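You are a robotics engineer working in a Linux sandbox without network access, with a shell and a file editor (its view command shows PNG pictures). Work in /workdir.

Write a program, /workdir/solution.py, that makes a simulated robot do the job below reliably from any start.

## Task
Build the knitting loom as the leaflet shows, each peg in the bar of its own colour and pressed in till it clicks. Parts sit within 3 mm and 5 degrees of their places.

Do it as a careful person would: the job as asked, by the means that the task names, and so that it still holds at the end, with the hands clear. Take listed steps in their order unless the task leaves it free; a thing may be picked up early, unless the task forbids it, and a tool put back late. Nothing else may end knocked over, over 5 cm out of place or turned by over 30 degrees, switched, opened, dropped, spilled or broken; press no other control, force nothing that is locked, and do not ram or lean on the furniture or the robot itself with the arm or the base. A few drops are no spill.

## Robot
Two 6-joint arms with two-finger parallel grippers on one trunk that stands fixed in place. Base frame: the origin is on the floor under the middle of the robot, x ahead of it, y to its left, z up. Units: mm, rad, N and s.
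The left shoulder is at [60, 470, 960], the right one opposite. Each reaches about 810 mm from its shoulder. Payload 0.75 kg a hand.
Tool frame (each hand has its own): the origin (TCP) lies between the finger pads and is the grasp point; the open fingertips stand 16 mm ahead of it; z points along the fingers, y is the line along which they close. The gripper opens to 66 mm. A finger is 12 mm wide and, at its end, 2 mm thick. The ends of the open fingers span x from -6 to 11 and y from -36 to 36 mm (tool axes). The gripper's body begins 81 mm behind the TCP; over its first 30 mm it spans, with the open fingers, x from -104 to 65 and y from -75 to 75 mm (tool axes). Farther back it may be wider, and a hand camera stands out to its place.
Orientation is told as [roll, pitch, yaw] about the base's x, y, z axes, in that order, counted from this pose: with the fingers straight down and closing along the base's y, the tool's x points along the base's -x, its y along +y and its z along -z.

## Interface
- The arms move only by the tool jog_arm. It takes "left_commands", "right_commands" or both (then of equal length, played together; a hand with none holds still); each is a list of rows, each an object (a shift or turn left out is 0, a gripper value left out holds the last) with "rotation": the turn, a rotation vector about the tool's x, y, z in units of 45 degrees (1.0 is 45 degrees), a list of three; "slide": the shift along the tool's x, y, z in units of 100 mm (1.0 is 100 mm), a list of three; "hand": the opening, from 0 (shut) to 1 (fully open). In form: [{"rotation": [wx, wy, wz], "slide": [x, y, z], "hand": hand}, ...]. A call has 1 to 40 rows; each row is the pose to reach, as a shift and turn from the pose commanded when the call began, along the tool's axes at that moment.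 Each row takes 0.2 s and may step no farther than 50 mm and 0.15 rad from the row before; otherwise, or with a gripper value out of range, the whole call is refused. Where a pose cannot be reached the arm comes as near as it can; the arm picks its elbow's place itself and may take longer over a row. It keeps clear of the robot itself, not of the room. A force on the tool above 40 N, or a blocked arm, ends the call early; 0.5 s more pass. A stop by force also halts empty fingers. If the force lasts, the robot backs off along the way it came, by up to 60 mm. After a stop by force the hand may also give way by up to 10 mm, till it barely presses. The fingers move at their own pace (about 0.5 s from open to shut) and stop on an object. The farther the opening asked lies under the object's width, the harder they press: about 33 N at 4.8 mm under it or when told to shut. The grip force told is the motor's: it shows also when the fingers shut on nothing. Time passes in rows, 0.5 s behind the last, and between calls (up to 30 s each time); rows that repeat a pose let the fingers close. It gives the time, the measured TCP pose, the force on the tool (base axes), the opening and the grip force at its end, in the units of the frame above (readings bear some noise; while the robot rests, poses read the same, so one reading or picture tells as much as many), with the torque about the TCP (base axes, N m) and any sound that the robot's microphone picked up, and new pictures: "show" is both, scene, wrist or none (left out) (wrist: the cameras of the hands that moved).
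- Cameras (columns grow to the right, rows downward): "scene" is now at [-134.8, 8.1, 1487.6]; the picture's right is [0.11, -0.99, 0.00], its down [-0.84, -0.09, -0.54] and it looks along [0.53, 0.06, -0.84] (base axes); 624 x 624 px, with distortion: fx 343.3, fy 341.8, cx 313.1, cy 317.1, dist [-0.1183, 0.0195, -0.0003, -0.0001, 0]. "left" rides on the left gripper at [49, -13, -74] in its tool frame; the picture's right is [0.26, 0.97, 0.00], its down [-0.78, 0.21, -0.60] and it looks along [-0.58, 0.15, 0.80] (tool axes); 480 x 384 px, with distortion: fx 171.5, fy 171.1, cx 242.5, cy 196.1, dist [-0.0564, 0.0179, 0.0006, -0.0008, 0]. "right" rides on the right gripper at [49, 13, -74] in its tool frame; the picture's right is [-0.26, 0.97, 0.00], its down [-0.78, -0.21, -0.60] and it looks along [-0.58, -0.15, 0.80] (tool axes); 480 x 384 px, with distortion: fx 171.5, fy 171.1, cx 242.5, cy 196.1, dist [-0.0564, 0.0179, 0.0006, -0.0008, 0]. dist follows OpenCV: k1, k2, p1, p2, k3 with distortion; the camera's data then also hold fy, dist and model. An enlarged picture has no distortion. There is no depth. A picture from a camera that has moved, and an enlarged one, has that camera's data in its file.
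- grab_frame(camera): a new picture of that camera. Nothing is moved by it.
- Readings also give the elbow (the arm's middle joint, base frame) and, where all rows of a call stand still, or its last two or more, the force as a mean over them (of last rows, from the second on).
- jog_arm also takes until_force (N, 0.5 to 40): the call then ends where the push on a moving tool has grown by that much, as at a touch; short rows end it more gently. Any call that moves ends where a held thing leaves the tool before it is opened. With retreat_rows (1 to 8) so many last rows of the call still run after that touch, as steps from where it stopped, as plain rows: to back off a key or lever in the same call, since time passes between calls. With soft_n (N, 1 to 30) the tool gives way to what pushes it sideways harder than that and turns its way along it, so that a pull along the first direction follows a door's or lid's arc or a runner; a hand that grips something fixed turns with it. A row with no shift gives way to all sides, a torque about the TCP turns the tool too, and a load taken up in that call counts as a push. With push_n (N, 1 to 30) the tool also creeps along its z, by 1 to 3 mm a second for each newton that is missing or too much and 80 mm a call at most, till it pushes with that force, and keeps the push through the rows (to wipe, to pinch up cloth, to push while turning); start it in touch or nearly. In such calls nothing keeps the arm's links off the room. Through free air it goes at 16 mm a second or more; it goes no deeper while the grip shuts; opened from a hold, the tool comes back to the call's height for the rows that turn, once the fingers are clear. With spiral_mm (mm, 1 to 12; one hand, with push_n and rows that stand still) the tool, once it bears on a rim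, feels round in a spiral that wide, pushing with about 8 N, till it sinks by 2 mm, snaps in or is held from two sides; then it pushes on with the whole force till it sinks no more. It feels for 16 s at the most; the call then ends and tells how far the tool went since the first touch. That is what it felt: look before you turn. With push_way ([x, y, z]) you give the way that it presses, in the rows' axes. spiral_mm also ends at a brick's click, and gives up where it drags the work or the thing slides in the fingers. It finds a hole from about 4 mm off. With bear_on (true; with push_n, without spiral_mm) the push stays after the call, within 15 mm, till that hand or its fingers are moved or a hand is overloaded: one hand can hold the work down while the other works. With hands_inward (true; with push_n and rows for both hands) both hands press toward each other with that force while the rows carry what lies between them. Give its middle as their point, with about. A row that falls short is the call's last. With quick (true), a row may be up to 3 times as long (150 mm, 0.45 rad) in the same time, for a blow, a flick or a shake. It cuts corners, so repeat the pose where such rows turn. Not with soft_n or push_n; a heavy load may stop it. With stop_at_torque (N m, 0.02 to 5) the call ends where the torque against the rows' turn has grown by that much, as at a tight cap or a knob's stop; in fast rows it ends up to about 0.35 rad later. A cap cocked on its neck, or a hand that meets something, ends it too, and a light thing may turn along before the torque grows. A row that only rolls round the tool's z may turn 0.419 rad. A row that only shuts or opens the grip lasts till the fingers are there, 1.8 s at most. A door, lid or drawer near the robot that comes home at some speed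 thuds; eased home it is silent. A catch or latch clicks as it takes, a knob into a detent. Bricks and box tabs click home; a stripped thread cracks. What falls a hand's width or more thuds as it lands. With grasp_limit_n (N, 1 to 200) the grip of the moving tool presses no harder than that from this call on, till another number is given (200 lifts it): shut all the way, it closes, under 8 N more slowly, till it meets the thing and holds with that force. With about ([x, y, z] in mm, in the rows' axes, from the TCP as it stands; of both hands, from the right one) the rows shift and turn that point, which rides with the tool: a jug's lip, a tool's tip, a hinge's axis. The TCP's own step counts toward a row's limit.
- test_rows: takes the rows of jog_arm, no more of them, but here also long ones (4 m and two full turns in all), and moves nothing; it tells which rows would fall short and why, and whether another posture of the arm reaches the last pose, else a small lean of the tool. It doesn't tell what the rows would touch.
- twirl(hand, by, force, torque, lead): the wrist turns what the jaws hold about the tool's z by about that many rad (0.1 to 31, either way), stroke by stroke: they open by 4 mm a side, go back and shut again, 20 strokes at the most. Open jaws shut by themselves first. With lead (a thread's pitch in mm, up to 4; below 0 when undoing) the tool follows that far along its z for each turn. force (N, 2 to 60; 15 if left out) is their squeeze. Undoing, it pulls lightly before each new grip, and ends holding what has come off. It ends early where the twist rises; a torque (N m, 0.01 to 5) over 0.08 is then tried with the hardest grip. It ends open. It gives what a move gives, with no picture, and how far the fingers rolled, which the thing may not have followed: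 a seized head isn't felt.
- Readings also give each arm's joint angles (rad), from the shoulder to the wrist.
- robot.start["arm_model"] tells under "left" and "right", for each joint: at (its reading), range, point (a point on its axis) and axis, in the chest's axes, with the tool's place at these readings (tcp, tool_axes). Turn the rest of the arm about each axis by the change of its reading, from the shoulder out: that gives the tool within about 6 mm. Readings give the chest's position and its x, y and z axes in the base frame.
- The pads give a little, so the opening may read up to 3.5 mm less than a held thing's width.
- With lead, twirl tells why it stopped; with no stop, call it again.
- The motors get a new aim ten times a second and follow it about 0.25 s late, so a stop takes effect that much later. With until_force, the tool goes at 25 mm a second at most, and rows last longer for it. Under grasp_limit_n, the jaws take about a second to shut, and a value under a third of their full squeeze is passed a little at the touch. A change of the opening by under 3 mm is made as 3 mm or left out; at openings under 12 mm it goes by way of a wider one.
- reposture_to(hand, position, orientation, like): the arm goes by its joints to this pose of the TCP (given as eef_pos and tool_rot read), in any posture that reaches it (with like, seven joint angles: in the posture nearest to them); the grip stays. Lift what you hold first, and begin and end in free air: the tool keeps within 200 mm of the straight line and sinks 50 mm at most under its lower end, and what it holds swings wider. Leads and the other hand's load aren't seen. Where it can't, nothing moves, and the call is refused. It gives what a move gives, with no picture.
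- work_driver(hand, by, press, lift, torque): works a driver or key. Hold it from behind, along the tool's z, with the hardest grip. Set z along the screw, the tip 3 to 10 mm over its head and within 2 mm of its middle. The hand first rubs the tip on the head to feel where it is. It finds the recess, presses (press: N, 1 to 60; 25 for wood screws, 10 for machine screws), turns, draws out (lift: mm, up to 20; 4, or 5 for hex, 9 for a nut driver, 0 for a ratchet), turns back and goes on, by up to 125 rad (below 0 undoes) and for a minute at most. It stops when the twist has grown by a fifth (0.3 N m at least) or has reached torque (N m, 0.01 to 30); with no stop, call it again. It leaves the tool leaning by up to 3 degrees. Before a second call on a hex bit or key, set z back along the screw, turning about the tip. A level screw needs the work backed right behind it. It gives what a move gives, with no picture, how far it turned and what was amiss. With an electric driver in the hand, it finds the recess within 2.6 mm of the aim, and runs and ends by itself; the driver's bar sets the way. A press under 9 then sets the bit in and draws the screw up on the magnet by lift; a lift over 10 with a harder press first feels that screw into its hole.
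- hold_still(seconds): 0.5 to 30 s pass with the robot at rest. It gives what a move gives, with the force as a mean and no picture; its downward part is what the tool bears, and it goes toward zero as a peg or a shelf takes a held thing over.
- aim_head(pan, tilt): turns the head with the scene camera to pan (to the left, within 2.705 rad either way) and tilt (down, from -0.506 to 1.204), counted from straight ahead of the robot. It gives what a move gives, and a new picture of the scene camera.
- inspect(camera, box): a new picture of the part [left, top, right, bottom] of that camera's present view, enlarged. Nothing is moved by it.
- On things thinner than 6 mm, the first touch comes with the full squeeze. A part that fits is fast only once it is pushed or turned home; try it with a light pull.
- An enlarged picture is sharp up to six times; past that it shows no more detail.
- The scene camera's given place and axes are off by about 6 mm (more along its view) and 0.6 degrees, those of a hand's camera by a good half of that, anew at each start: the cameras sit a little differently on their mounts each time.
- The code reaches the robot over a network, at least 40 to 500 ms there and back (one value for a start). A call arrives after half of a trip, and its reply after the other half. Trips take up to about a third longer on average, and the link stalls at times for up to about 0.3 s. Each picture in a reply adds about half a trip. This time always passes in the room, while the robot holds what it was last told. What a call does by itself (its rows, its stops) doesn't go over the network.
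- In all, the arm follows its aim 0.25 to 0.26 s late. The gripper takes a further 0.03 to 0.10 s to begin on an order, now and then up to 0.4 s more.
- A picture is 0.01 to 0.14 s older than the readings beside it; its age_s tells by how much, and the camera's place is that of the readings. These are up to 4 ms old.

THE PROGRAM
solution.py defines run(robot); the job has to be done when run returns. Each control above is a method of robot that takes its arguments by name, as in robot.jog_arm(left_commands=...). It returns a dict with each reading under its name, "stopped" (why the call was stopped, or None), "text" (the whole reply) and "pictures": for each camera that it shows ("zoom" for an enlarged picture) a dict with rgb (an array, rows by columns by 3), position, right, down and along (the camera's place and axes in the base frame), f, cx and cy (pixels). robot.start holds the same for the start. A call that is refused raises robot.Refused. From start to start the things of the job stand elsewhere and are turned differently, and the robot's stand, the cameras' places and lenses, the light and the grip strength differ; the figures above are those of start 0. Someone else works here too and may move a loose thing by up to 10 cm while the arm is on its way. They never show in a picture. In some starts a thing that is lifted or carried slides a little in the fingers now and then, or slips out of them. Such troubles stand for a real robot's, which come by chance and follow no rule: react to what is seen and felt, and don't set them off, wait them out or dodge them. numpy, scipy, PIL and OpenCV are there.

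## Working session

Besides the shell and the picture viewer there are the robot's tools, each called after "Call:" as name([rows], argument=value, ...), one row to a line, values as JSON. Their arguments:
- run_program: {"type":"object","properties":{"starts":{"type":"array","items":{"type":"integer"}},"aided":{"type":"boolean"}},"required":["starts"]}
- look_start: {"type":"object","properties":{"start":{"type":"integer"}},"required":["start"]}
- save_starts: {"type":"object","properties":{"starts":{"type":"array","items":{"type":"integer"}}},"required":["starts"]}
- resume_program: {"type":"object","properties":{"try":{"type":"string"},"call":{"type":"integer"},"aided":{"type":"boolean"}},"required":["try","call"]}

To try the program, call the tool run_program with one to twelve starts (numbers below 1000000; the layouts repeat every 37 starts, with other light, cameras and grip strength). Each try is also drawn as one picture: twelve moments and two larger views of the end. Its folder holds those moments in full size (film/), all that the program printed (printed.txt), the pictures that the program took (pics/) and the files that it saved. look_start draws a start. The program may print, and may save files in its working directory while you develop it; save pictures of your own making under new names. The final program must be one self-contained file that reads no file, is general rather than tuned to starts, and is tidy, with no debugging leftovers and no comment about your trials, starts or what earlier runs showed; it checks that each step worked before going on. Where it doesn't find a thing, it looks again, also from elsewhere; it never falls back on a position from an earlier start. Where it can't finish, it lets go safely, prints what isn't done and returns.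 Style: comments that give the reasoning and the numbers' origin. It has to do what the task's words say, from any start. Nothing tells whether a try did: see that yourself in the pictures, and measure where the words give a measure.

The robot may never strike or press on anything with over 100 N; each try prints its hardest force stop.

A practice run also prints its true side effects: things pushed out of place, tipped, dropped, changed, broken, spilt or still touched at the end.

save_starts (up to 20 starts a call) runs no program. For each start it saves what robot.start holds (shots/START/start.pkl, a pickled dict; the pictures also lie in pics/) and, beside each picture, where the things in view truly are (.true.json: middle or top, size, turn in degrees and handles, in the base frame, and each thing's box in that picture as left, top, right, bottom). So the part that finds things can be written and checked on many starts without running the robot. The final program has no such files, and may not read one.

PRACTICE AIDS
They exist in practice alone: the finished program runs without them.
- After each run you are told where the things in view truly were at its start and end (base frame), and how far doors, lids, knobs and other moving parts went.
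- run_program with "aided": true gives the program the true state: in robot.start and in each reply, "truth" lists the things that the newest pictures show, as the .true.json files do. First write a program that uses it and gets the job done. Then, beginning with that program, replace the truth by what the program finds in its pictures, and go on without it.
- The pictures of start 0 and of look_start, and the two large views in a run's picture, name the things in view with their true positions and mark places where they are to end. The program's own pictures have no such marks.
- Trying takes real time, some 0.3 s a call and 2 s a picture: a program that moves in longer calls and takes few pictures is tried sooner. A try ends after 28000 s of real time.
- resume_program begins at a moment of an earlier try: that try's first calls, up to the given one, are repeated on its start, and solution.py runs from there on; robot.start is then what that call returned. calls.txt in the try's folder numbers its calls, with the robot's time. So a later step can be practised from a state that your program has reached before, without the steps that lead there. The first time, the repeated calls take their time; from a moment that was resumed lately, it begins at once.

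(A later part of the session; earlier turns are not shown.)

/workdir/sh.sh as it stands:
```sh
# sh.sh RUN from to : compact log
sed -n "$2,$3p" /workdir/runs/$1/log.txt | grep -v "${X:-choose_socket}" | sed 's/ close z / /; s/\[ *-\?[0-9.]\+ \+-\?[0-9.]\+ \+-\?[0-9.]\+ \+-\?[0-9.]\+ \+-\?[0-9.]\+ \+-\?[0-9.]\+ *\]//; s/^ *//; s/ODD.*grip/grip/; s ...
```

```bash
cd /workdir; for s in 518 520 523 526 532 558; do echo == $s; grep -E "DROP|tip_over|seek |PRINT" runs/054_start$s/log.txt | cut -c1-130; done; echo; n=$(grep -n DROP runs/054_start535/log.txt | cut -d: -f1); sh sh.sh 054_start535 1 400 | grep -vE "^miss|notch_off" | awk '/DROP/{f=1} f' | cut -c1-150 | tail -75
```

```text
== 518
      seek teal bar q0 True 467.9 147.4 -14.4 244:0.16 (1.2s)
      seek pink bar q0 True 469.8 70.5 -1.4 141:0.12 (1.1s)
      seek yellow bar q0 True 303.2 120.7 87.2 213:0.19 (1.1s)
      seek purple bar q0 True 619.5 112.7 84.6 238:0.16 (1.5s)
      seek rack q0 True 489.6 -66.1 1.6 114:0.07 (2.3s)
DROP pink bar [388.19  -0.12 854.87] [-0.22  0.83 -0.52] c 99
PRINT Looking again: the fingers are empty.
PRINT The pink bar has slipped out of the fingers.
      seek pink bar q0 True 385.1 8.1 61.3 260:0.08 (0.9s)
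PRINT SystemError: frame done
== 520
      seek teal bar q0 True 420.0 166.1 6.5 250:0.13 (0.6s)
      seek pink bar q0 True 475.1 81.3 -2.2 245:0.09 (0.6s)
      seek yellow bar q0 True 355.6 62.6 -88.8 248:0.11 (0.6s)
      seek purple bar q0 True 611.6 147.3 -56.0 250:0.13 (0.5s)
      seek rack q0 True 501.5 -68.7 -17.8 190:0.05 (3.2s)
DROP teal bar [419.22 179.16 853.85] [ 0.06 -0.75 -0.66] c 73
PRINT Looking again: the fingers are empty.
PRINT The teal bar has slipped out of the fingers.
      seek teal bar q0 True 400.1 74.9 -12.2 244:0.22 (0.8s)
PRINT SystemError: frame done
== 523
      seek teal bar q0 True 443.3 149.9 5.2 247:0.09 (1.3s)
      seek pink bar q0 True 469.3 42.4 -9.0 243:0.16 (0.6s)
      seek yellow bar q0 True 310.5 87.6 -60.1 252:0.14 (0.6s)
      seek purple bar q0 True 593.4 147.1 -81.8 216:0.13 (0.6s)
      seek rack q0 True 461.3 -67.7 -0.2 115:0.07 (1.6s)
DROP teal bar [439.74 169.25 854.52] [ 0.07 -0.83 -0.56] c 52
PRINT Looking again: the fingers are empty.
PRINT The teal bar has slipped out of the fingers.
      seek teal bar q0 True 445.8 143.3 -22.0 207:0.10 (1.7s)
PRINT SystemError: frame done
== 526
      seek teal bar q0 True 451.1 145.9 -16.4 241:0.14 (0.6s)
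      seek pink bar q0 True 435.9 56.0 15.0 237:0.13 (0.9s)
      seek yellow bar q0 True 338.3 179.1 -79.0 252:0.08 (0.8s)
      seek purple bar q0 True 619.6 100.2 -62.5 249:0.15 (0.7s)
      seek rack q0 True 454.6 -47.9 -7.1 190:0.07 (3.1s)
DROP teal bar [424.6  158.13 850.68] [-0.22 -0.81 -0.55] c 52
PRINT Looking again: the fingers are empty.
PRINT The teal bar has slipped out of the fingers.
      seek teal bar q3 True 430.2 186.4 -7.3 207:0.18 (1.3s)
tip_over c72 t134 left
      seek teal bar q0 True 521.8 208.8 -84.9 214:0.35 (0.8s)
PRINT SystemError: frame done
== 532
      seek teal bar q0 True 475.4 152.1 -22.6 239:0.18 (0.5s)
      seek pink bar q0 True 493.4 80.0 -0.9 140:0.12 (0.5s)
      seek yellow bar q0 True 333.0 40.1 -63.0 252:0.08 (0.5s)
      seek purple bar q0 True 599.6 58.3 79.7 213:0.10 (0.6s)
      seek rack q0 True 434.1 -95.1 6.2 191:0.09 (1.7s)
DROP pink bar [450.58 147.36 850.73] [ 0.3   0.81 -0.5 ] c 52
PRINT Looking again: the fingers are empty.
PRINT The pink bar has slipped out of the fingers.
      seek pink bar q2 True 458.8 201.3 7.5 248:0.12 (0.7s)
tip_over c119 t231 left
      seek teal bar q0 True 358.9 76.0 -26.0 246:0.06 (0.6s)
      seek pink bar q3 True 464.4 119.3 -69.5 242:0.11 (0.9s)
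tip_over c166 t322 left
      seek pink bar q0 True 470.0 114.3 -41.6 244:0.22 (0.9s)
PRINT SystemError: frame done
== 558
      seek teal bar q0 True 458.3 187.6 9.5 141:0.15 (0.5s)
      seek pink bar q0 True 463.1 95.1 -31.9 246:0.19 (0.6s)
      seek yellow bar q0 True 329.3 161.8 84.3 240:0.19 (0.6s)
      seek purple bar q0 True 609.5 113.2 85.4 248:0.16 (0.6s)
      seek rack q0 True 502.2 -73.9 16.0 170:0.06 (1.6s)
DROP yellow bar [318.67 179.1  844.82] [-0.65  0.41 -0.64] c 106
PRINT Looking again: the fingers are empty.
PRINT The yellow bar has slipped out of the fingers.
      seek yellow bar q2 True 307.4 194.5 86.4 257:0.25 (0.7s)
tip_over c127 t237 left
      seek yellow bar q3 True 323.4 185.3 -43.8 249:0.16 (0.9s)
tip_over c155 t286 left
      seek yellow bar q0 True 326.2 186.0 -42.9 249:0.19 (0.8s)
PRINT SystemError: frame done

v074 c231 l FIRST w NO purplebb 165:0.01 grip [13. -1.5 18.4] [-37. 6. -44.]
PRINT Looking again: cannot make out the purple bar.
survey c231 t392
v075 c235 h wide z OK tealbarb 198:0.94 pinkbarb 209:0.94 yellowbb 204:0.92 racka 1767:0.89 
v076 c236 h OK tealbarb 194:0.94 pinkbarb 209:0.93 yellowbb 200:0.96 racka 467:0.85 
check_bars [1, 2, 3] 0.88 0.77 0.38 528.97 
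lay c236 t399 left
locate (3.6s)
v077 c241 l wide w NO tealbarb 157:0.92 purplebb 151:0.01 grip [13. -1.5 18.4] [-37. 6. -44.]
seek_held 98:0.02 [13.04 -1.53 18.37] x[ 32.83 41.28 -22.38] z[-36.74 5.56 -43.62] w19.2 q0 
v078 c241 l FIRST w NO tealbarb 165:0.92 purplebb 152:0.01 grip [13. -1.5 18.4] [-37. 6. -44.]
PRINT Looking again: cannot make out the purple bar.
survey c241 t411
v079 c246 h wide z OK tealbarb 197:0.94 pinkbarb 209:0.96 yellowbb 206:0.92 racka 1767:0.90 
v080 c247 h OK tealbarb 193:0.91 pinkbarb 209:0.94 yellowbb 197:0.96 racka 469:0.85 
check_bars [1, 2, 3] 0.82 0.77 0.38 529.22 
lay c247 t420 left
locate (2.8s)
v081 c252 l wide w NO tealbarb 165:0.84 purplebb 153:0.01 grip [13. -1.5 18.4] [-37. 6. -44.]
seek_held 131:0.02 [13.04 -1.53 18.37] x[ 32.83 41.28 -22.38] z[-36.74 5.56 -43.62] w19.2 q0 
v082 c252 l FIRST w NO tealbarb 173:0.84 purplebb 153:0.01 grip [13. -1.5 18.4] [-37. 6. -44.]
PRINT Looking again: cannot make out the purple bar.
survey c252 t432
v083 c257 h wide z OK tealbarb 198:0.93 pinkbarb 209:0.95 yellowbb 206:0.91 racka 1768:0.90 
v084 c258 h OK tealbarb 193:0.92 pinkbarb 209:0.93 yellowbb 200:0.95 racka 468:0.86 
check_bars [1, 2, 3] 0.78 0.76 0.37 527.15 
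lay c258 t441 left
locate (3.0s)
v085 c263 l wide w NO tealbarb 206:0.92 purplebb 151:0.01 grip [13. -1.5 18.4] [-37. 6. -44.]
seek_held 103:0.02 [13.04 -1.53 18.37] x[ 32.83 41.28 -22.38] z[-36.74 5.56 -43.62] w19.2 q0 (0.3s)
v086 c263 l FIRST w NO tealbarb 209:0.92 purplebb 155:0.01 grip [13. -1.5 18.4] [-37. 6. -44.]
PRINT Looking again: cannot make out the purple bar.
survey c263 t452
v087 c268 h wide z OK tealbarb 200:0.93 pinkbarb 209:0.97 yellowbb 204:0.92 racka 1767:0.90 
v088 c269 h OK tealbarb 194:0.94 pinkbarb 209:0.93 yellowbb 198:0.96 racka 462:0.84 
check_bars [1, 2, 3] 0.78 0.77 0.37 527.12 
lay c269 t462 left
locate (3.2s)
v089 c274 l wide w NO tealbarb 164:0.91 purplebb 152:0.01 grip [13. -1.5 18.4] [-37. 6. -44.]
seek_held 127:0.02 [13.04 -1.53 18.37] x[ 32.83 41.28 -22.38] z[-36.74 5.56 -43.62] w19.2 q0 
v090 c274 l FIRST w NO tealbarb 167:0.91 purplebb 151:0.02 grip [13. -1.5 18.4] [-37. 6. -44.]
PRINT Looking again: cannot make out the purple bar.
survey c274 t473
v091 c279 h wide z OK tealbarb 199:0.93 pinkbarb 209:0.97 yellowbb 205:0.91 racka 1767:0.90 
v092 c280 h OK tealbarb 194:0.90 pinkbarb 209:0.94 yellowbb 202:0.95 racka 468:0.83 
check_bars [1, 2, 3] 0.87 0.76 0.37 526.08 
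lay c280 t483 left
locate (3.2s)
v093 c285 l wide w NO tealbarb 154:0.92 purplebb 144:0.01 grip [13. -1.5 18.4] [-37. 6. -44.]
seek_held 96:0.02 [13.04 -1.53 18.37] x[ 32.83 41.28 -22.38] z[-36.74 5.56 -43.62] w19.2 q0 
v094 c285 l FIRST w NO tealbarb 154:0.93 purplebb 145:0.01 grip [13. -1.5 18.4] [-37. 6. -44.]
PRINT Looking again: cannot make out the purple bar.
survey c285 t494
v095 c290 h wide z OK tealbarb 200:0.93 pinkbarb 209:0.96 yellowbb 206:0.90 racka 1767:0.90 
v096 c291 h OK tealbarb 195:0.91 pinkbarb 209:0.95 yellowbb 198:0.93 racka 503:0.88 
check_bars [1, 2, 3] 0.96 0.76 0.38 530.69 
lay c291 t504 left
locate (3.0s)
v097 c296 l wide w NO tealbarb 200:0.89 purplebb 143:0.01 grip [13. -1.5 18.4] [-37. 6. -44.]
seek_held 90:0.02 [13.04 -1.53 18.37] x[ 32.83 41.28 -22.38] z[-36.74 5.56 -43.62] w19.2 q0 
v098 c296 l FIRST w NO tealbarb 200:0.90 purplebb 140:0.02 grip [13. -1.5 18.4] [-37. 6. -44.]
PRINT Looking again: cannot make out the purple bar.
survey c296 t515
v099 c301 h wide z OK tealbarb 199:0.93 pinkbarb 209:0.95 yellowbb 205:0.91 racka 1767:0.89 
v100 c302 h OK tealbarb 193:0.87 pinkbarb 209:0.91 yellowbb 199:0.95 racka 502:0.85 
check_bars [1, 2, 3] 1.03 0.76 0.38 528.24 
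lay c302 t525 left
locate (2.7s)
v101 c307 l wide w NO tealbarb 155:0.93 purplebb 130:0.02 grip [13. -1.5 18.4] [-37. 6. -44.]
seek_held 65:0.02 [13.04 -1.53 18.37] x[ 32.83 41.28 -22.38] z[-36.74 5.56 -43.62] w19.2 q0 
v102 c307 l FIRST w NO tealbarb 155:0.93 purplebb 130:0.09 grip [13. -1.5 18.4] [-37. 6. -44.]
PRINT Looking again: cannot make out the purple bar.
give_up c307 t536
PRINT Not done: the purple bar, a pink peg, a pink peg, a teal peg, a teal peg, a pink peg, a pink peg, a teal peg, a teal peg, a 
END calls 319 clock 568.2 real 703
```

```bash
cd /workdir; sh sh.sh 054_start535 1 400 | grep -vE "notch_off" | awk '/DROP/{f=1} f' | cut -c1-170 | head -120 | tail -62
```

```text
miss 0.67 h2.2 a0.2 F[ 0. -1. 6.] w18.9 lag[ 2.8 -1.9 3.8] 
survey c104 t184
v027 c108 h wide z OK tealbarb 240:0.96 pinkbarb 243:0.92 yellowbb 253:0.90 purplebb 244:0.96 racka 1767:0.90 
v028 c109 h OK tealbarb 234:0.96 pinkbarb 58:0.96 yellowbb 170:0.99 purplebb 0:0.50 racka 499:0.84 
check_bars [1] 0.60 192.21 164.10 230.62 
pick_bar c109 t192 pink bar
choose_bar_grasp left [ 2.51 0. 20.96] z[ 0.15 0. -0.99] y[0. 1. 0.] 32.0 True strain 0.0 
v029 c112 l wide w OK pinkbarb 133:0.97 
v030 c114 l close w OK pinkbarb 142:0.94 
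miss 1.03 h22.5 a0.1 F[ 1. -2. 3.] w31.8 lag[ 0.5 -0.1 1.8] 
v031 c116 l close w OK pinkbarb 169:0.93 
miss 0.50 h-1.2 a0.3 F[ 0. -1. 3.] w31.8 lag[ 0.5 -0.1 1.8] 
seek_held 145:0.93 [ 4.92 -0. 18.91] x[-56.73 -0.12 8.07] z[ -8.07 0.04 -56.73] w18.9 q0 
lay c119 t209 left
v032 c122 l wide w OK tealbarb 162:0.95 pinkbarb 148:0.93 grip [ 4.9 0. 18.9] [ -8. 0. -57.]
v033 c124 l OK tealbarb 92:0.94 pinkbarb 149:0.98 grip [ 5. 0.1 18.8] [ -8. 0. -57.]
miss 2.62 h5.9 a0.4 F[ 2. -1. 2.] w18.9 lag[ 2.5 -2.3 4.2] 
v034 c126 l OK tealbarb 93:0.95 pinkbarb 128:0.98 grip [ 4.9 0.1 18.8] [ -8. 0. -57.]
miss 0.92 h6.1 a0.2 F[ 1. -3. 2.] w18.9 lag[ 2.8 -2.5 4.2] 
v035 c128 l OK tealbarb 89:0.95 pinkbarb 125:0.97 grip [ 4.9 0.1 18.8] [ -8. 0. -57.]
miss 1.13 h6.0 a0.2 F[ 2. -2. 2.] w18.9 lag[ 2.5 -2. 4.1] 
v036 c130 l OK tealbarb 99:0.93 pinkbarb 128:0.98 grip [ 4.9 0.1 18.8] [ -8. 0. -57.]
miss 1.15 h5.4 a0.1 F[ 1. -2. 2.] w18.9 lag[ 2.2 -2.1 4.4] 
v037 c132 l OK tealbarb 89:0.95 pinkbarb 127:0.97 grip [ 4.9 0.1 18.8] [ -8. 0. -57.]
miss 1.05 h5.5 a0.2 F[-0. -3. 3.] w18.9 lag[ 2.4 -2. 4.7] 
v038 c134 l OK tealbarb 84:0.95 pinkbarb 128:0.98 grip [ 4.9 0.1 18.8] [ -8. 0. -57.]
miss 1.03 h0.9 a0.3 F[ 1. -2. 2.] w18.9 lag[ 2.4 -2. 4.7] 
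v039 c137 l OK tealbarb 88:0.95 pinkbarb 125:0.97 grip [ 5. 0.1 18.8] [ -8. 0. -57.]
miss 1.61 h5.4 a0.3 F[ 1. -3. 3.] w18.9 lag[ 3.2 -2.3 5.2] 
v040 c139 l OK tealbarb 92:0.95 pinkbarb 127:0.97 grip [ 4.9 0.1 18.8] [ -8. 0. -57.]
miss 1.37 h6.0 a0.3 F[ 0. -2. 2.] w18.9 lag[ 2.6 -2.1 5.1] 
v041 c141 l OK tealbarb 100:0.94 pinkbarb 127:0.97 grip [ 4.9 0.1 18.8] [ -8. 0. -57.]
miss 0.88 h7.1 a0.1 F[ 1. -3. 2.] w18.9 lag[ 3. -2.1 4.5] 
v042 c143 l OK tealbarb 84:0.95 pinkbarb 132:0.98 grip [ 4.9 0.1 18.8] [ -8. 0. -57.]
miss 1.86 h0.7 a0.3 F[-3. 4. 4.] w18.9 lag[ 3. -2.1 4.5] 
v043 c146 l OK tealbarb 89:0.95 pinkbarb 125:0.98 grip [ 4.9 0.1 18.8] [ -8. -0. -57.]
miss 0.08 h6.3 a0.1 F[ 2. -3. 2.] w18.9 lag[ 3.1 -2.1 4.6] 
v044 c148 l OK tealbarb 81:0.95 pinkbarb 129:0.97 grip [ 4.9 0.1 18.8] [ -8. 0. -57.]
miss 1.09 h0.6 a0.2 F[0. 0. 3.] w18.9 lag[ 3.1 -2.1 4.6] 
v045 c151 l OK tealbarb 90:0.95 pinkbarb 125:0.98 grip [ 4.9 0.1 18.8] [ -8. 0. -57.]
miss 0.83 h6.8 a0.4 F[ 1. -2. 3.] w18.9 lag[ 2.9 -1.7 4.3] 
v046 c153 l OK tealbarb 90:0.95 pinkbarb 128:0.97 grip [ 4.9 0.1 18.8] [ -8. 0. -57.]
miss 0.41 h6.1 a0.3 F[ 1. -3. 2.] w18.9 lag[ 2.9 -1.6 4.3] 
v047 c155 l OK tealbarb 82:0.95 pinkbarb 130:0.97 grip [ 4.9 0.1 18.8] [ -8. 0. -57.]
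miss 0.67 h0.9 a0.2 F[ 1. -3. 3.] w18.9 lag[ 2.9 -1.6 4.3] 
survey c157 t268
v048 c161 h wide z OK tealbarb 240:0.95 pinkbarb 247:0.94 yellowbb 252:0.90 purplebb 244:0.95 racka 1767:0.89 
v049 c162 h OK tealbarb 236:0.96 pinkbarb 247:0.96 yellowbb 170:0.99 purplebb 0:0.50 racka 504:0.88 
check_bars [1] 0.53 1.54 127.04 179.87 
pick_bar c162 t275 pink bar
choose_bar_grasp left [ 2.51 0. 20.96] z[ 0.15 0. -0.99] y[0. 1. 0.] 32.0 True strain 0.0 
v050 c165 l wide w OK pinkbarb 133:0.98 
v051 c167 l close w OK pinkbarb 136:0.89 
miss 0.66 h20.3 a0.1 F[ 1. -3. 3.] w31.8 lag[ 2.8 -0.9 3.7] 
v052 c169 l close w OK pinkbarb 140:0.92 
miss 1.07 h1.2 a0.2 F[ 1. -2. 3.] w31.8 lag[ 2.8 -0.9 3.7] 
seek_held 152:0.94 [ 5.12 0.02 21.39] x[-56.71 -0.24 8.17] z[ -8.17 0.19 -56.71] w18.9 q0 
lay c172 t294 left
v053 c175 l wide w OK tealbarb 170:0.95 pinkbarb 155:0.94 grip [ 5.1 -0. 21.4] [ -8. 0. -57.]
v054 c177 l OK tealbarb 99:0.94 pinkbarb 156:0.98 grip [ 5.1 0.1 21.3] [ -8. 0. -57.]
miss 0.84 h5.9 a0.6 F[ 0. -3. 2.] w18.9 lag[ 2.6 -1.3 4.9] 
v055 c179 l OK tealbarb 102:0.95 pinkbarb 135:0.98 grip [ 5.1 0.1 21.2] [ -8. 0. -57.]
```

```bash
cd /workdir; cat src/e_bench.py; cat mont.py
```

```text
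# ---------------------------------------------------------------- what lies where

# Search reaches in pixels, and the spread of the camera's pose (mm, rad), by how much is known.
FIRST_LOOK = (26, 18, 12, 8, 4, 2), 12.0, 0.06
AFTER_TRAVEL = (20, 12, 8, 4, 2), 5.0, 0.025
CLOSE_LOOK = (12, 7, 4, 2), 1.5, 0.006
OUT_OF_SIGHT = flat(-2000, 0, 0)    # the pose of what has yet to be found
WORK_PLACE = (460, 70), 290         # middle and radius of what the two arms reach of the table


def distance_from(cells):
    """For each cell of the table's map, how many mm it is from the nearest of these."""
    return 4 * cv2.distanceTransform(np.uint8(~cells), cv2.DIST_L2, 5)


class Head:
    """The scene camera, aimed at the work place."""
    held = None

    def __init__(self, robot):
        self.robot, self.error, self.pan = robot, np.zeros(6), None
        self.reading = shift(450, 50, TABLE)    # its errors are reckoned about this point

    @property
    def pose(self):
        return nudged(self.reading, self.error)

    def aim(self, pan):
        if pan != self.pan:
            self.wide = View(self.robot.aim_head(pan=pan, tilt=0.9)["pictures"]["scene"])
            self.gain, self.pan = white_balance(self.wide), pan

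    def look(self, points):
        reply = self.robot.inspect(camera="scene", box=box_around(self.wide, points))
        view = View(reply["pictures"]["zoom"], self.gain)
        view.T = self.pose @ inverse(self.reading) @ view.T
        return view


class Bench:
    """The parts as last seen, kept up to date from every picture."""

    def __init__(self):
        self.bars, self.rack, self.pegs, self.hands = {}, None, [], []
        self.table, self.left = None, None      # the map of the table, and its last usable y
        self.lookout = None                     # where the head's camera is
        self.doubt, self.dice = 0.0, np.random.default_rng(0)

    @property
    def parts(self):
        return [part for part in (*self.bars.values(), self.rack, *self.pegs) if part]

    def standing(self):
        return [part for part in self.parts if all(part is not hand.held for hand in self.hands)]

    def group(self, root):
        return [root] + [part for part in self.standing() if part.root is root and part is not root]

    def shows(self, part):
        """The rack and the loom are judged together with all that belongs to them."""
        return shows(*self.group(part))

    def free(self, host):
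        """The holes of a bar or of the rack in which no peg stands, as poses in its frame."""
        pegs = [peg for peg in self.standing() if peg in self.pegs]
        return [socket for socket in (SLOTS if host is self.rack else SOCKETS)
                if all(peg.distance(apply(host.T @ socket, 20 * UP)) > 0 for peg in pegs)]

    def whim(self):
        """After a trouble, a random cost makes the next plan differ from the one that failed."""
        return self.doubt * self.dice.random()

    def match(self, eye, view, focus, look):
        """Fits the camera and the parts to a picture. Nothing is changed unless all parts in
        focus are found. A hand sees other things too coarsely to update them."""
        reaches, distance, angle = look
        world, standing, spread = Part(None, np.eye(4)), self.standing(), np.repeat([distance, angle], 3)
        by_hand = isinstance(eye, Hand)
        if by_hand:
            near = {part.root for part in standing
                    if part in focus or np.hypot(*(part.middle - eye.pose[:3, 3])[:2]) < 100}
            standing = [part for part in standing if part.root in near]
            spread *= 1.0 if any(part in focus for part in standing) else 0.05
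        freedoms = [Freedom([world] + standing, spread, shift(eye.pose[:3, 3]))]
        roots = [part for part in standing if not part.host]
        for root in roots:
            play = [2, 2, 3, 0.08, 0.08, 0.05] if root.perched else [2, 2, 0, 0, 0, 0.025]
            freedoms.append(Freedom(self.group(root), play, shift(root.middle)))
        for part in standing:
            wanted = part in focus or not by_hand and part.host is not self.rack
            if part in self.pegs and part.host and wanted:
                freedoms.append(Freedom([part], [0.4, 0.4, 1.5, 0.02, 0.02, 0]))
            elif part in self.bars.values() and len(self.group(part.root)) > 1:
                play = [0.4, 0.4, 0, 0, 0, 0.006]       # of a bar in its notches
                freedoms.append(Freedom([part] + [p for p in self.pegs if p.host is part], play))
        parts = list(standing)
        if eye.held:
            # Between the pads a part can slide and swivel, but hardly move across them.
            eye.held.T = eye.pose @ eye.grip
            parts.append(eye.held)
            give = np.array([1, 0.3, 1, 0.003, 0.04, 0.015]) * distance ** 0.5
            freedoms.append(Freedom([eye.held], give, eye.pose @ shift(PAD)))
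        before = {part: part.T for part in parts}
        fit(view, parts, freedoms, reaches, [eye.fingers()] if by_hand else [])
        back = inverse(world.T)
        found = all(self.shows(part) for part in focus)
        updated = [part.root for part in focus] if by_hand else [root for root in roots if self.shows(root)]
        for part in parts:
            part.T = back @ part.T if found and part.root in updated else before[part]
        if found:
            eye.error, view.T = difference(back @ eye.pose, eye.reading), back @ view.T
            if eye.held:
                eye.grip = inverse(eye.pose) @ eye.held.T
        return found

    def locate(self, hand):
        """At first a hand may be 25 mm and 5 degrees off its reading. Of several guesses the
        one is kept with which most of the scene fits, so that a moved thing is outvoted."""
        view, (reaches, distance, angle) = hand.look(), FIRST_LOOK
        screens, best = [hand.fingers()], (80, None)
        if hand.held:
            screens.append(Part(hand.held.shape, hand.pose @ hand.grip))
        for x, y in product((0, -16, 16), repeat=2):
            world, parts = Part(None, np.eye(4)), [copy(part) for part in self.standing()]
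            for part in [world] + parts:
                part.T = shift(x, y, 0) @ part.T
            fit(view, parts, [Freedom([world] + parts, np.repeat([distance, angle], 3),
                                      shift(hand.pose[:3, 3]))], reaches, screens)
            score = sum(seen(part) * support(part) for part in parts if shows(part))
            if score > best[0]:
                best = score, difference(inverse(world.T) @ hand.pose, hand.reading)
        if best[1] is None:
            raise Trouble("the hand's camera knows nothing that it sees")
        hand.error, hand.located = best[1], True

    def seek(self, view, root):
        """Searches the head's picture for a thing that is not where it was, and moves it there."""
        members, back = self.group(root), inverse(root.T)
        if root is self.rack:
            slots = [(back @ peg.T)[:2, 3] for peg in members[1:]]
            layers = [([WOOD, *NAMES], TABLE + RACK_HEIGHT, rectangle(RACK_LENGTH, RACK_WIDTH), 8)]
            layers += [(list(NAMES), TABLE + 48, discs(slots, 6), 4)] if slots else []
        else:
            layers = [([bar.colour], TABLE + 10, rectangle(BAR_LENGTH, BAR_WIDTH, back @ bar.T), 8)
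                      for bar in members if bar not in self.pegs]
        size = BAR_LENGTH if len(members) == 1 and root is not self.rack else 240
        shapes = BAR_SHAPES[root.colour] if root.perched else [root.shape]
        offsets, best = [back @ part.T for part in members], (0.0, root.T, root.shape)
        spots = search(view, layers, size, *WORK_PLACE, heading(root.T[:3, 0]))[:3]
        for T, root.shape in product(spots, shapes):
            for part, offset in zip(members, offsets):
                part.T = T @ offset
            fit(view, members, [Freedom(members, [8, 8, 3, 0.03, 0.03, 0.1])], (12, 8, 4, 2))
            score = shows(*members) * support(*members) - 0.1 * (root.shape is not shapes[0])
            if score > best[0]:
                best = score, flat(*root.T[:2, 3], heading(root.T[:3, 0])), root.shape
        _, T, root.shape = best
        for part, offset in zip(members, offsets):
            part.T = T @ offset
        if root.perched and best[0]:
            root.T, root.perched = self.perch(root, root.T, 60 * root.T[:3, 0], 5.4)
        return best[0] > 0

    def gap(self, part, points):
        return min(other.distance(points).min() for other in self.standing() if other is not part)

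    def perch(self, part, T, half, thickness):
        """A fallen part that seems to lie in another lies on it, nearer along the line of
        sight. Gives that pose, and whether it is another than T."""
        middle = apply(T, part.shape.centre)
        spine, sight = middle + np.outer(np.linspace(-1, 1, 21), half), self.lookout - middle
        for height in range(0, 60, 2):
            lift = sight * height / sight[2]
            if self.gap(part, spine + lift) > thickness:
                break
        return shift(lift) @ T, height > 0

    def lookalikes(self, peg, T):
        """(pose, perched, host) for each rest of a loose peg that the head may take for T:
        upright on its pin, flat either way round, or leaning on something."""
        middle = apply(T, peg.shape.centre)
        sight = (self.lookout - middle) / (self.lookout - middle)[2]
        level = unit(T[:3, 2] - sight * T[2, 2])
        rising = unit(sight - level * (sight @ level))
        slopes = product((0.02, 0.3, 0.65, 1.0, -0.3, -0.65, -1.0), (1, -1))
        for axis in [UP] + [way * level * np.cos(a) + rising * np.sin(a) for a, way in slopes]:
            height = max(5.6, 5 * np.hypot(*axis[:2]) + abs(axis[2]) * PEG_LENGTH / 2)
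            T, lifted = self.perch(peg, peg_at(middle + sight * (TABLE + height - middle[2]), axis),
                                   20 * axis, 3.5)
            leaning = 0.05 < abs(axis[2]) < 1
            if not leaning or self.gap(peg, apply(T, np.outer((5, 15, 25, 35, 45), UP))) < 11:
                yield T, lifted or leaning, None

    def fit_peg(self, view, peg, guesses, reaches, screens=()):
        """Moves the peg to that one of the guesses with which most of its outline fits."""
        screens = [part for part in self.standing() if part is not peg] + list(screens)
        best = 0.0, peg.T, peg.perched, peg.host
        for peg.T, perched, host in list(guesses):
            play = ([0.4, 0.4, 3, 0.02, 0.02, 0] if host else
                    [4, 4, 3, 0.2, 0.2, 0.1] if perched else [4, 4, 0, 0, 0, 0.1])
            fit(view, [peg], [Freedom([peg], play, shift(peg.middle))], reaches, screens)
            # Its two more freedoms let a perched peg fit a little better than it deserves.
            score = shows(peg) * seen(peg) * support(peg) * (0.9 if perched else 1)
            if score > best[0]:
                best = score, peg_at(peg.middle, peg.T[:3, 2]), perched, host
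        score, peg.T, peg.perched, peg.host = best
        return score > 0

    def seek_peg(self, view, peg):
        """A peg that is not where it was has dropped into a free hole, or lies somewhere."""
        others = [part for part in self.standing() if part is not peg]
        spots = search(view, [([peg.colour], TABLE + 6, rectangle(PEG_LENGTH, 10), 4)], PEG_LENGTH,
                       *WORK_PLACE, known=[part for part in others if part.colour == peg.colour])
        spots = [T for T in spots if self.room_on_table(T[:3, 3]) > 0][:3]
        guesses = [guess for T in spots for guess in self.lookalikes(peg, T @ LYING)]
        guesses += [(host.T @ socket, False, host) for host in others if host not in self.pegs
                    for socket in self.free(host)]
        return self.fit_peg(view, peg, guesses, (7, 4, 2))

    def seek_held(self, hand, view, grips, other_shapes=()):
        """Tries these poses of the held part in the fingers, and keeps the one that fits.
        Another shape than the one it is thought to have must fit clearly better."""
        part, thought = hand.held, hand.held.shape
        best = 0.0, hand.grip, thought
        for part.shape, grip, look in product([thought, *other_shapes], grips, (CLOSE_LOOK, FIRST_LOOK)):
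            part.T = hand.pose @ grip
            give = Freedom([part], [4, 0.4, 4, 0.012, 0.15, 0.03], hand.pose @ shift(PAD))
            fit(view, [part], [give], look[0], [hand.fingers()])
            score = shows(part) * support(part) - 0.1 * (part.shape is not thought)
            if score > best[0]:
                best = score, inverse(hand.pose) @ part.T, part.shape
            if best[0] > 0.85:
                break
        _, hand.grip, part.shape = best
        part.T = hand.pose @ hand.grip

    def observe(self, hand, focus, close=None, look=AFTER_TRAVEL):
        """Finds the parts in focus, and the one in the hand, in the hand's camera: in an
        enlarged picture about the points close, after a wide one where that is needed."""
        focus = list(focus) + ([hand.held] if hand.held else [])
        if close is not None and self.match(hand, hand.look(close), focus, CLOSE_LOOK):
            return
        view = hand.look()
        if not self.match(hand, view, focus, look):
            if hand.held and not shows(hand.held):
                self.seek_held(hand, view, [about_pads(turn([0, swivel, 0])) @ hand.grip
                                            for swivel in (0, -0.25, 0.25, -0.5, 0.5)])
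            if not self.match(hand, view, focus, FIRST_LOOK):
                raise Trouble("cannot make out the " + " and the ".join(
                    part.name for part in focus if not self.shows(part)))
        if close is not None:
            self.match(hand, hand.look(close), focus, CLOSE_LOOK)

    def review(self, head, view):
        """Finds again whatever has been moved or has fallen; False if something is missing."""
        self.match(head, view, [], AFTER_TRAVEL)
        self.lookout = view.T[:3, 3]
        moved = [part for part in self.standing() if not part.host and not self.shows(part)]
        gone = [peg for peg in self.pegs if peg in self.standing() and peg.host and self.shows(peg.root)
                and seen(peg) > 40 and support(peg) < 0.2]
        found = [(self.seek_peg if part in self.pegs else self.seek)(view, part) for part in moved]
        for peg in gone:
            self.seek_peg(view, peg)
        roots = [part for part in self.standing() if not part.host]
        return not moved + gone or all(found) and self.match(head, view, roots, CLOSE_LOOK)

    def discover(self, view):
        """The first finding of the bars, the rack and the colours of its pegs."""
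        self.bars = {colour: Part(BAR_SHAPES[colour][0], OUT_OF_SIGHT) for colour in NAMES}
        self.rack = Part(rack_shape(), OUT_OF_SIGHT)
        self.pegs = [Part(PegShape(), self.rack.T @ slot, self.rack) for slot in SLOTS]
        if not all(self.seek(view, part) for part in self.parts if not part.host):
            return False
        head = np.array([[(x, y, z) for x in (-3, 0, 3) for y in (-3, 0, 3) for z in (36, 42, 47)]])
        for peg in self.pegs:
            labels = view.labels_at(view.project(apply(peg.T, head)))
            peg.colour = max(NAMES, key=lambda colour: (labels == colour).sum())
        return [sum(peg.colour == colour for peg in self.pegs) for colour in NAMES] == [4, 4, 2, 2]

    def map_table(self, view):
        """How far each spot of the table is from its edge, the leaflet or another toy. Bare
        table has the table's colour and no sharp edges, but for the parts and for shadows."""
        x, y = np.meshgrid(np.arange(150, 800, 4.0), np.arange(-250, 450, 4.0), indexing="ij")
        spots, smooth = np.dstack([x, y, 0 * x + TABLE]), cv2.GaussianBlur(view.image, (0, 0), 1.2)
        slope = cv2.dilate(np.hypot(*np.gradient(smooth.mean(2))), np.ones((5, 5)))
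        red, green, blue, slope = cv2.split(cv2.remap(
            np.dstack([smooth, slope]), view.project(spots).astype(np.float32), None, cv2.INTER_LINEAR))
        covered = np.any([hidden_by(part, view.T[:3, 3], spots.reshape(-1, 3)) for part in self.parts], 0)
        from_parts = distance_from(covered.reshape(x.shape))
        tint = np.maximum(abs(red - green), abs(blue - 0.87 * green)) / (green + 1) + (green < 50)
        bare = np.uint8(((tint < 0.12) | (from_parts < 13)) & ((slope < 5) | (from_parts < 28)))
        patches = cv2.connectedComponents(bare, connectivity=4)[1]
        bare = patches == np.bincount(patches[bare > 0]).argmax()
        # A low sun draws shadows 200 mm long; unlike an edge, they have bare table all round.
        enclosed = distance_from(distance_from(np.pad(bare, 20)) > 70)[20:-20, 20:-20] > 79
        bare = np.pad(bare | enclosed & (tint < 0.2), 1)
        _, specks, sizes, _ = cv2.connectedComponentsWithStats(np.uint8(~bare))
        bare |= sizes[specks, cv2.CC_STAT_AREA] < 25
        self.table = (distance_from(~bare) - distance_from(bare))[1:-1, 1:-1]
        # The leaflet rises on the left; the gripper's body clears it where the bars lie.
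        self.left = max(bar.middle[1] for bar in self.bars.values()) + 35

    def room_on_table(self, points):
        cell = np.clip((points[..., :2] - (150, -250)) // 4, 0, np.array(self.table.shape) - 1).astype(int)
        return self.table[cell[..., 0], cell[..., 1]]

    def room(self, points, ignore=()):
        """The least distance of the points from the table, the parts and the leaflet, which
        rises 1.5 mm for each mm behind the left border of the bare table."""
        height, left = points[:, 2] - TABLE, (points[:, 0] > 290) & (points[:, 1] > 100)
        behind = np.maximum(-self.room_on_table(points), 0) * left
        least = (height - 1.5 * behind - 8 * (behind > 0)).min()
        for part in self.standing():
            near = np.linalg.norm(points - part.middle, axis=1) < part.shape.radius + 10
            if part not in ignore and near.any():
                least = min(least, part.distance(points[near]).min())
        return least

    def height_over(self, start, end, width):
        """The top of whatever stands within width of the straight way from start to end."""
        way = np.linspace(start, end, 20) * (1, 1, 0)
        tops = [part.middle[2] + part.shape.centre[2] + 2 for part in self.standing()
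                if part.distance(way + UP * part.middle[2]).min() < width]
        return max(tops, default=TABLE)


import sys,cv2,numpy as np
# usage: mont.py out cols scale files...
out,cols,sc=sys.argv[1],int(sys.argv[2]),float(sys.argv[3])
ims=[]
for f in sys.argv[4:]:
    im=cv2.imread(f); im=cv2.resize(im,None,fx=sc,fy=sc,interpolation=cv2.INTER_AREA if sc<1 else cv2.INTER_CUBIC)
    cv2.putText(im,f.split('/')[-1][:-4],(3,12),0,0.4,(255,255,255),1); ims.append(im)
H=max(i.shape[0] for i in ims);W=max(i.shape[1] for i in ims)
rows=(len(ims)+cols-1)//cols
m=np.zeros((rows*H,cols*W,3),np.uint8)
for k,i in enumerate(ims): m[k//cols*H:k//cols*H+i.shape[0],k%cols*W:k%cols*W+i.shape[1]]=i
cv2.imwrite(out,m)
```

```bash
cd /workdir; sh sh.sh 054_start535 1 600 | grep -vE "notch_off" | awk '/^v066/{f=1} f' | cut -c1-170 | head -28; python mont.py m.png 3 0.65 runs/054_start535/v07[0-4].jpg runs/054_start535/v077.jpg
```

```text
v066 c209 l OK tealbarb 166:0.98 yellowbb 118:0.97 grip [ 3.6 0.1 20.8] [ 0. 0. -57.]
miss 0.99 h4.0 a0.4 F[-0. 0. 3.] w18.9 lag[ 1.4 -2.8 2.9] 
v067 c211 l OK tealbarb 161:0.94 yellowbb 107:0.96 grip [ 3.6 0.1 20.7] [ 0. 0. -57.]
miss 0.83 h0.8 a0.4 F[ 0. -0. 3.] w18.9 lag[ 1.4 -2.8 2.9] 
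survey c213 t358
v068 c217 h wide z OK tealbarb 198:0.90 pinkbarb 209:0.95 yellowbb 205:0.93 purplebb 244:0.93 racka 1766:0.90 
v069 c218 h OK tealbarb 194:0.91 pinkbarb 209:0.93 yellowbb 200:0.95 purplebb 0:0.50 racka 468:0.84 
check_bars [1, 2, 3] 0.92 0.77 0.37 180.78 
pick_bar c218 t366 purple bar
choose_bar_grasp left [-0.62 1.01 24.68] z[-0.39 -0.52 -0.76] y[ 0.71 -0.69 0.1 ] 66.0 False strain 2.9 (0.6s)
v070 c221 l wide w OK purplebb 204:0.99 
v071 c223 l close w OK purplebb 199:0.98 
miss 1.69 h22.8 a0.4 F[ 2. -1. 2.] w66.0 lag[ 3.4 -1. 7.5] 
v072 c225 l close w OK purplebb 170:0.80 
miss 4.06 h-3.3 a0.6 F[-11. 7. 6.] w66.0 lag[ 3.4 -1. 7.5] 
seek_held 149:0.03 [13.04 -1.53 18.37] x[ 32.83 41.28 -22.38] z[-36.74 5.56 -43.62] w19.2 q0 (0.8s)
choose_aside 1.5 508.0 184.0 64.8 tool [ 0.3 -0.57 -0.76] (0.6s)
lay c228 t386 left
v073 c231 l wide w NO purplebb 186:0.01 grip [13. -1.5 18.4] [-37. 6. -44.]
seek_held 144:0.02 [13.04 -1.53 18.37] x[ 32.83 41.28 -22.38] z[-36.74 5.56 -43.62] w19.2 q0 
v074 c231 l FIRST w NO purplebb 165:0.01 grip [13. -1.5 18.4] [-37. 6. -44.]
PRINT Looking again: cannot make out the purple bar.
survey c231 t392
v075 c235 h wide z OK tealbarb 198:0.94 pinkbarb 209:0.94 yellowbb 204:0.92 racka 1767:0.89 
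v076 c236 h OK tealbarb 194:0.94 pinkbarb 209:0.93 yellowbb 200:0.96 racka 467:0.85 
check_bars [1, 2, 3] 0.88 0.77 0.38 528.97 
lay c236 t399 left
locate (3.6s)
```

View /workdir/m.png

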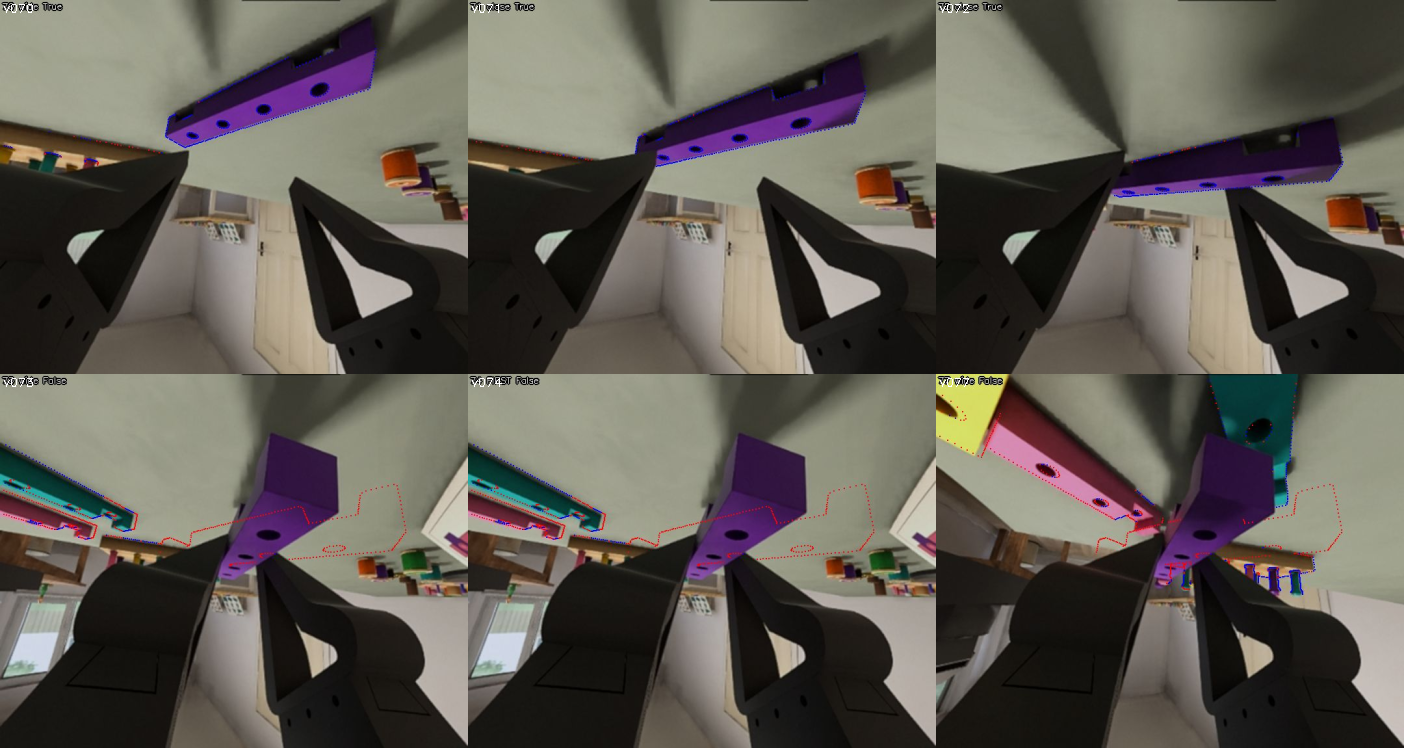

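```bash
cd /workdir; cat replay.py | head -60; cat /tmp/st.py; cat /tmp/a3.py; sed -n 222,230p runs/054_start535/calls.txt | cut -c1-160; grep -n "def about_pads" -A5 src/*.py
```

```text
import sys,pickle,glob
exec(open('/workdir/prog.py').read()); exec(open('/workdir/dbg.py').read())
SH={c:bar_shape(c) for c in NAMES}; RK=rack_shape(); PG=PegShape()
def load(run):
    d=glob.glob('/workdir/runs/'+run+'*')[0] if not run.startswith('/') else run; S=[]; f=open(d+'/states.pkl','rb')
    while True:
        try: S.append(pickle.load(f))
        except EOFError: break
    calls=[int(l.split()[0]) for l in open(d+'/calls.txt') if l.split()[0].isdigit() and l.split()[3] in('grab_frame','inspect','aim_head')]
    pics=[p for p in sorted(glob.glob(d+'/pics/*.png'),key=lambda p:int(os.path.basename(p).split('_')[0])) if '/000_' not in p]
    m=dict(zip(calls[-len(pics):],pics))
    for s in S: s['pic']=m.get(s['call'])
    return S
def after(s):
    v=View(loadpic(s['pic']),s['gain']); v.T=s['T']; parts=[]
    for n,c,T,fo,held in s['parts']:
        p=Part(PG if 'peg' in n else SH[c] if 'bar' in n else RK,T); p.colour=c; p.focus,p.isheld=fo,held; parts.append(p)
    return v,parts,[Part(FingerShape(s['opening']),s['pose'])] if s['opening'] else []
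PAL=np.array([(128,128,128),(160,160,0),(200,120,255),(0,230,230),(200,0,130),(60,110,170),(0,0,0),(255,255,255)],np.uint8)
def lab(v,sc=1.5): return cv2.resize(PAL[v.labels],None,fx=sc,fy=sc,interpolation=cv2.INTER_NEAREST)
def before(s):
    q=s['pre']; b=Bench(); P=[]
    for n,c,T,h in q['parts']:
        p=Part(PG if 'peg' in n else SH[c] if 'bar' in n else RK,T); p.colour=c; P.append(p)
        if 'peg' in n: b.pegs.append(p)
        elif 'bar' in n: b.bars[c]=p
        else: b.rack=p
    for p,(n,c,T,h) in zip(P,q['parts']): p.host=P[h] if h>=0 else None
    for side,h in zip(('left','right'),q['held']):
        hand=Hand.__new__(Hand); hand.side=side; hand.held=P[h] if h>=0 else None; b.hands.append(hand)
    eye=b.hands[q['side']=='right'] if q['side'] else Head(None)
    eye.__dict__.update({k:(x.copy() if hasattr(x,'copy') else x) for k,x in q['eye'].items()})
    v=View(loadpic(s['pic']),s['gain']); v.T=q['T']
    return b,eye,v,[P[i] for i in q['focus']],q['look']
exec(open('/workdir/prog.py').read()); exec(open('/workdir/dbg.py').read())
import io,zlib,sys
class Refused(Exception): pass
class Upk(pickle.Unpickler):
    def persistent_load(s,k): return None if k in('spy','big') else globals()[k]
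def calls(run): return sorted(int(os.path.basename(f)[:-2]) for f in glob.glob(f'/workdir/runs/{run}/st/*.z'))
def state(run,c):
    b=Upk(io.BytesIO(zlib.decompress(open(f'/workdir/runs/{run}/st/{c}.z','rb').read()))).load()
    return b
def states(run):
    S=[]; f=open(f'/workdir/runs/{run}/states.pkl','rb')
    while True:
        try: S.append(pickle.load(f))
        except EOFError: return S
import sys; sys.path.insert(0,'/workdir')
from replay import *
S=load(sys.argv[1]); rows=[]
for n in map(int,sys.argv[2:]):
    s=S[n-1]; b,eye,v,focus,look=before(s); ok=b.match(eye,v,focus,look)
    print([(p.name,round(seen(*b.group(p))),round(support(*b.group(p)),2)) for p in b.standing() if not p.host])
    im=np.clip(v.image,0,255).astype(np.uint8)[...,::-1]
    A=[im,lab(v,1),overlay(v,b.standing(),[],1,'')]
    rows.append(np.hstack([cv2.resize(a,(624,int(624*a.shape[0]/a.shape[1]))) for a in A]))
cv2.imwrite('m.png',np.vstack(rows))
222 378.7 s jog_arm
223 378.9 s grab_frame
224 381.3 s jog_arm
225 381.4 s grab_frame
226 383.5 s jog_arm
227 385.6 s jog_arm
228 385.7 s grab_frame
229 388.9 s jog_arm
230 392.2 s jog_arm
src/d_hand.py:262:def about_pads(R):
src/d_hand.py-263-    """A turn about the fingertips' pads, in the tool's frame."""
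src/d_hand.py-264-    return pose(R, PAD - R @ PAD)
src/d_hand.py-265-
src/d_hand.py-266-
```

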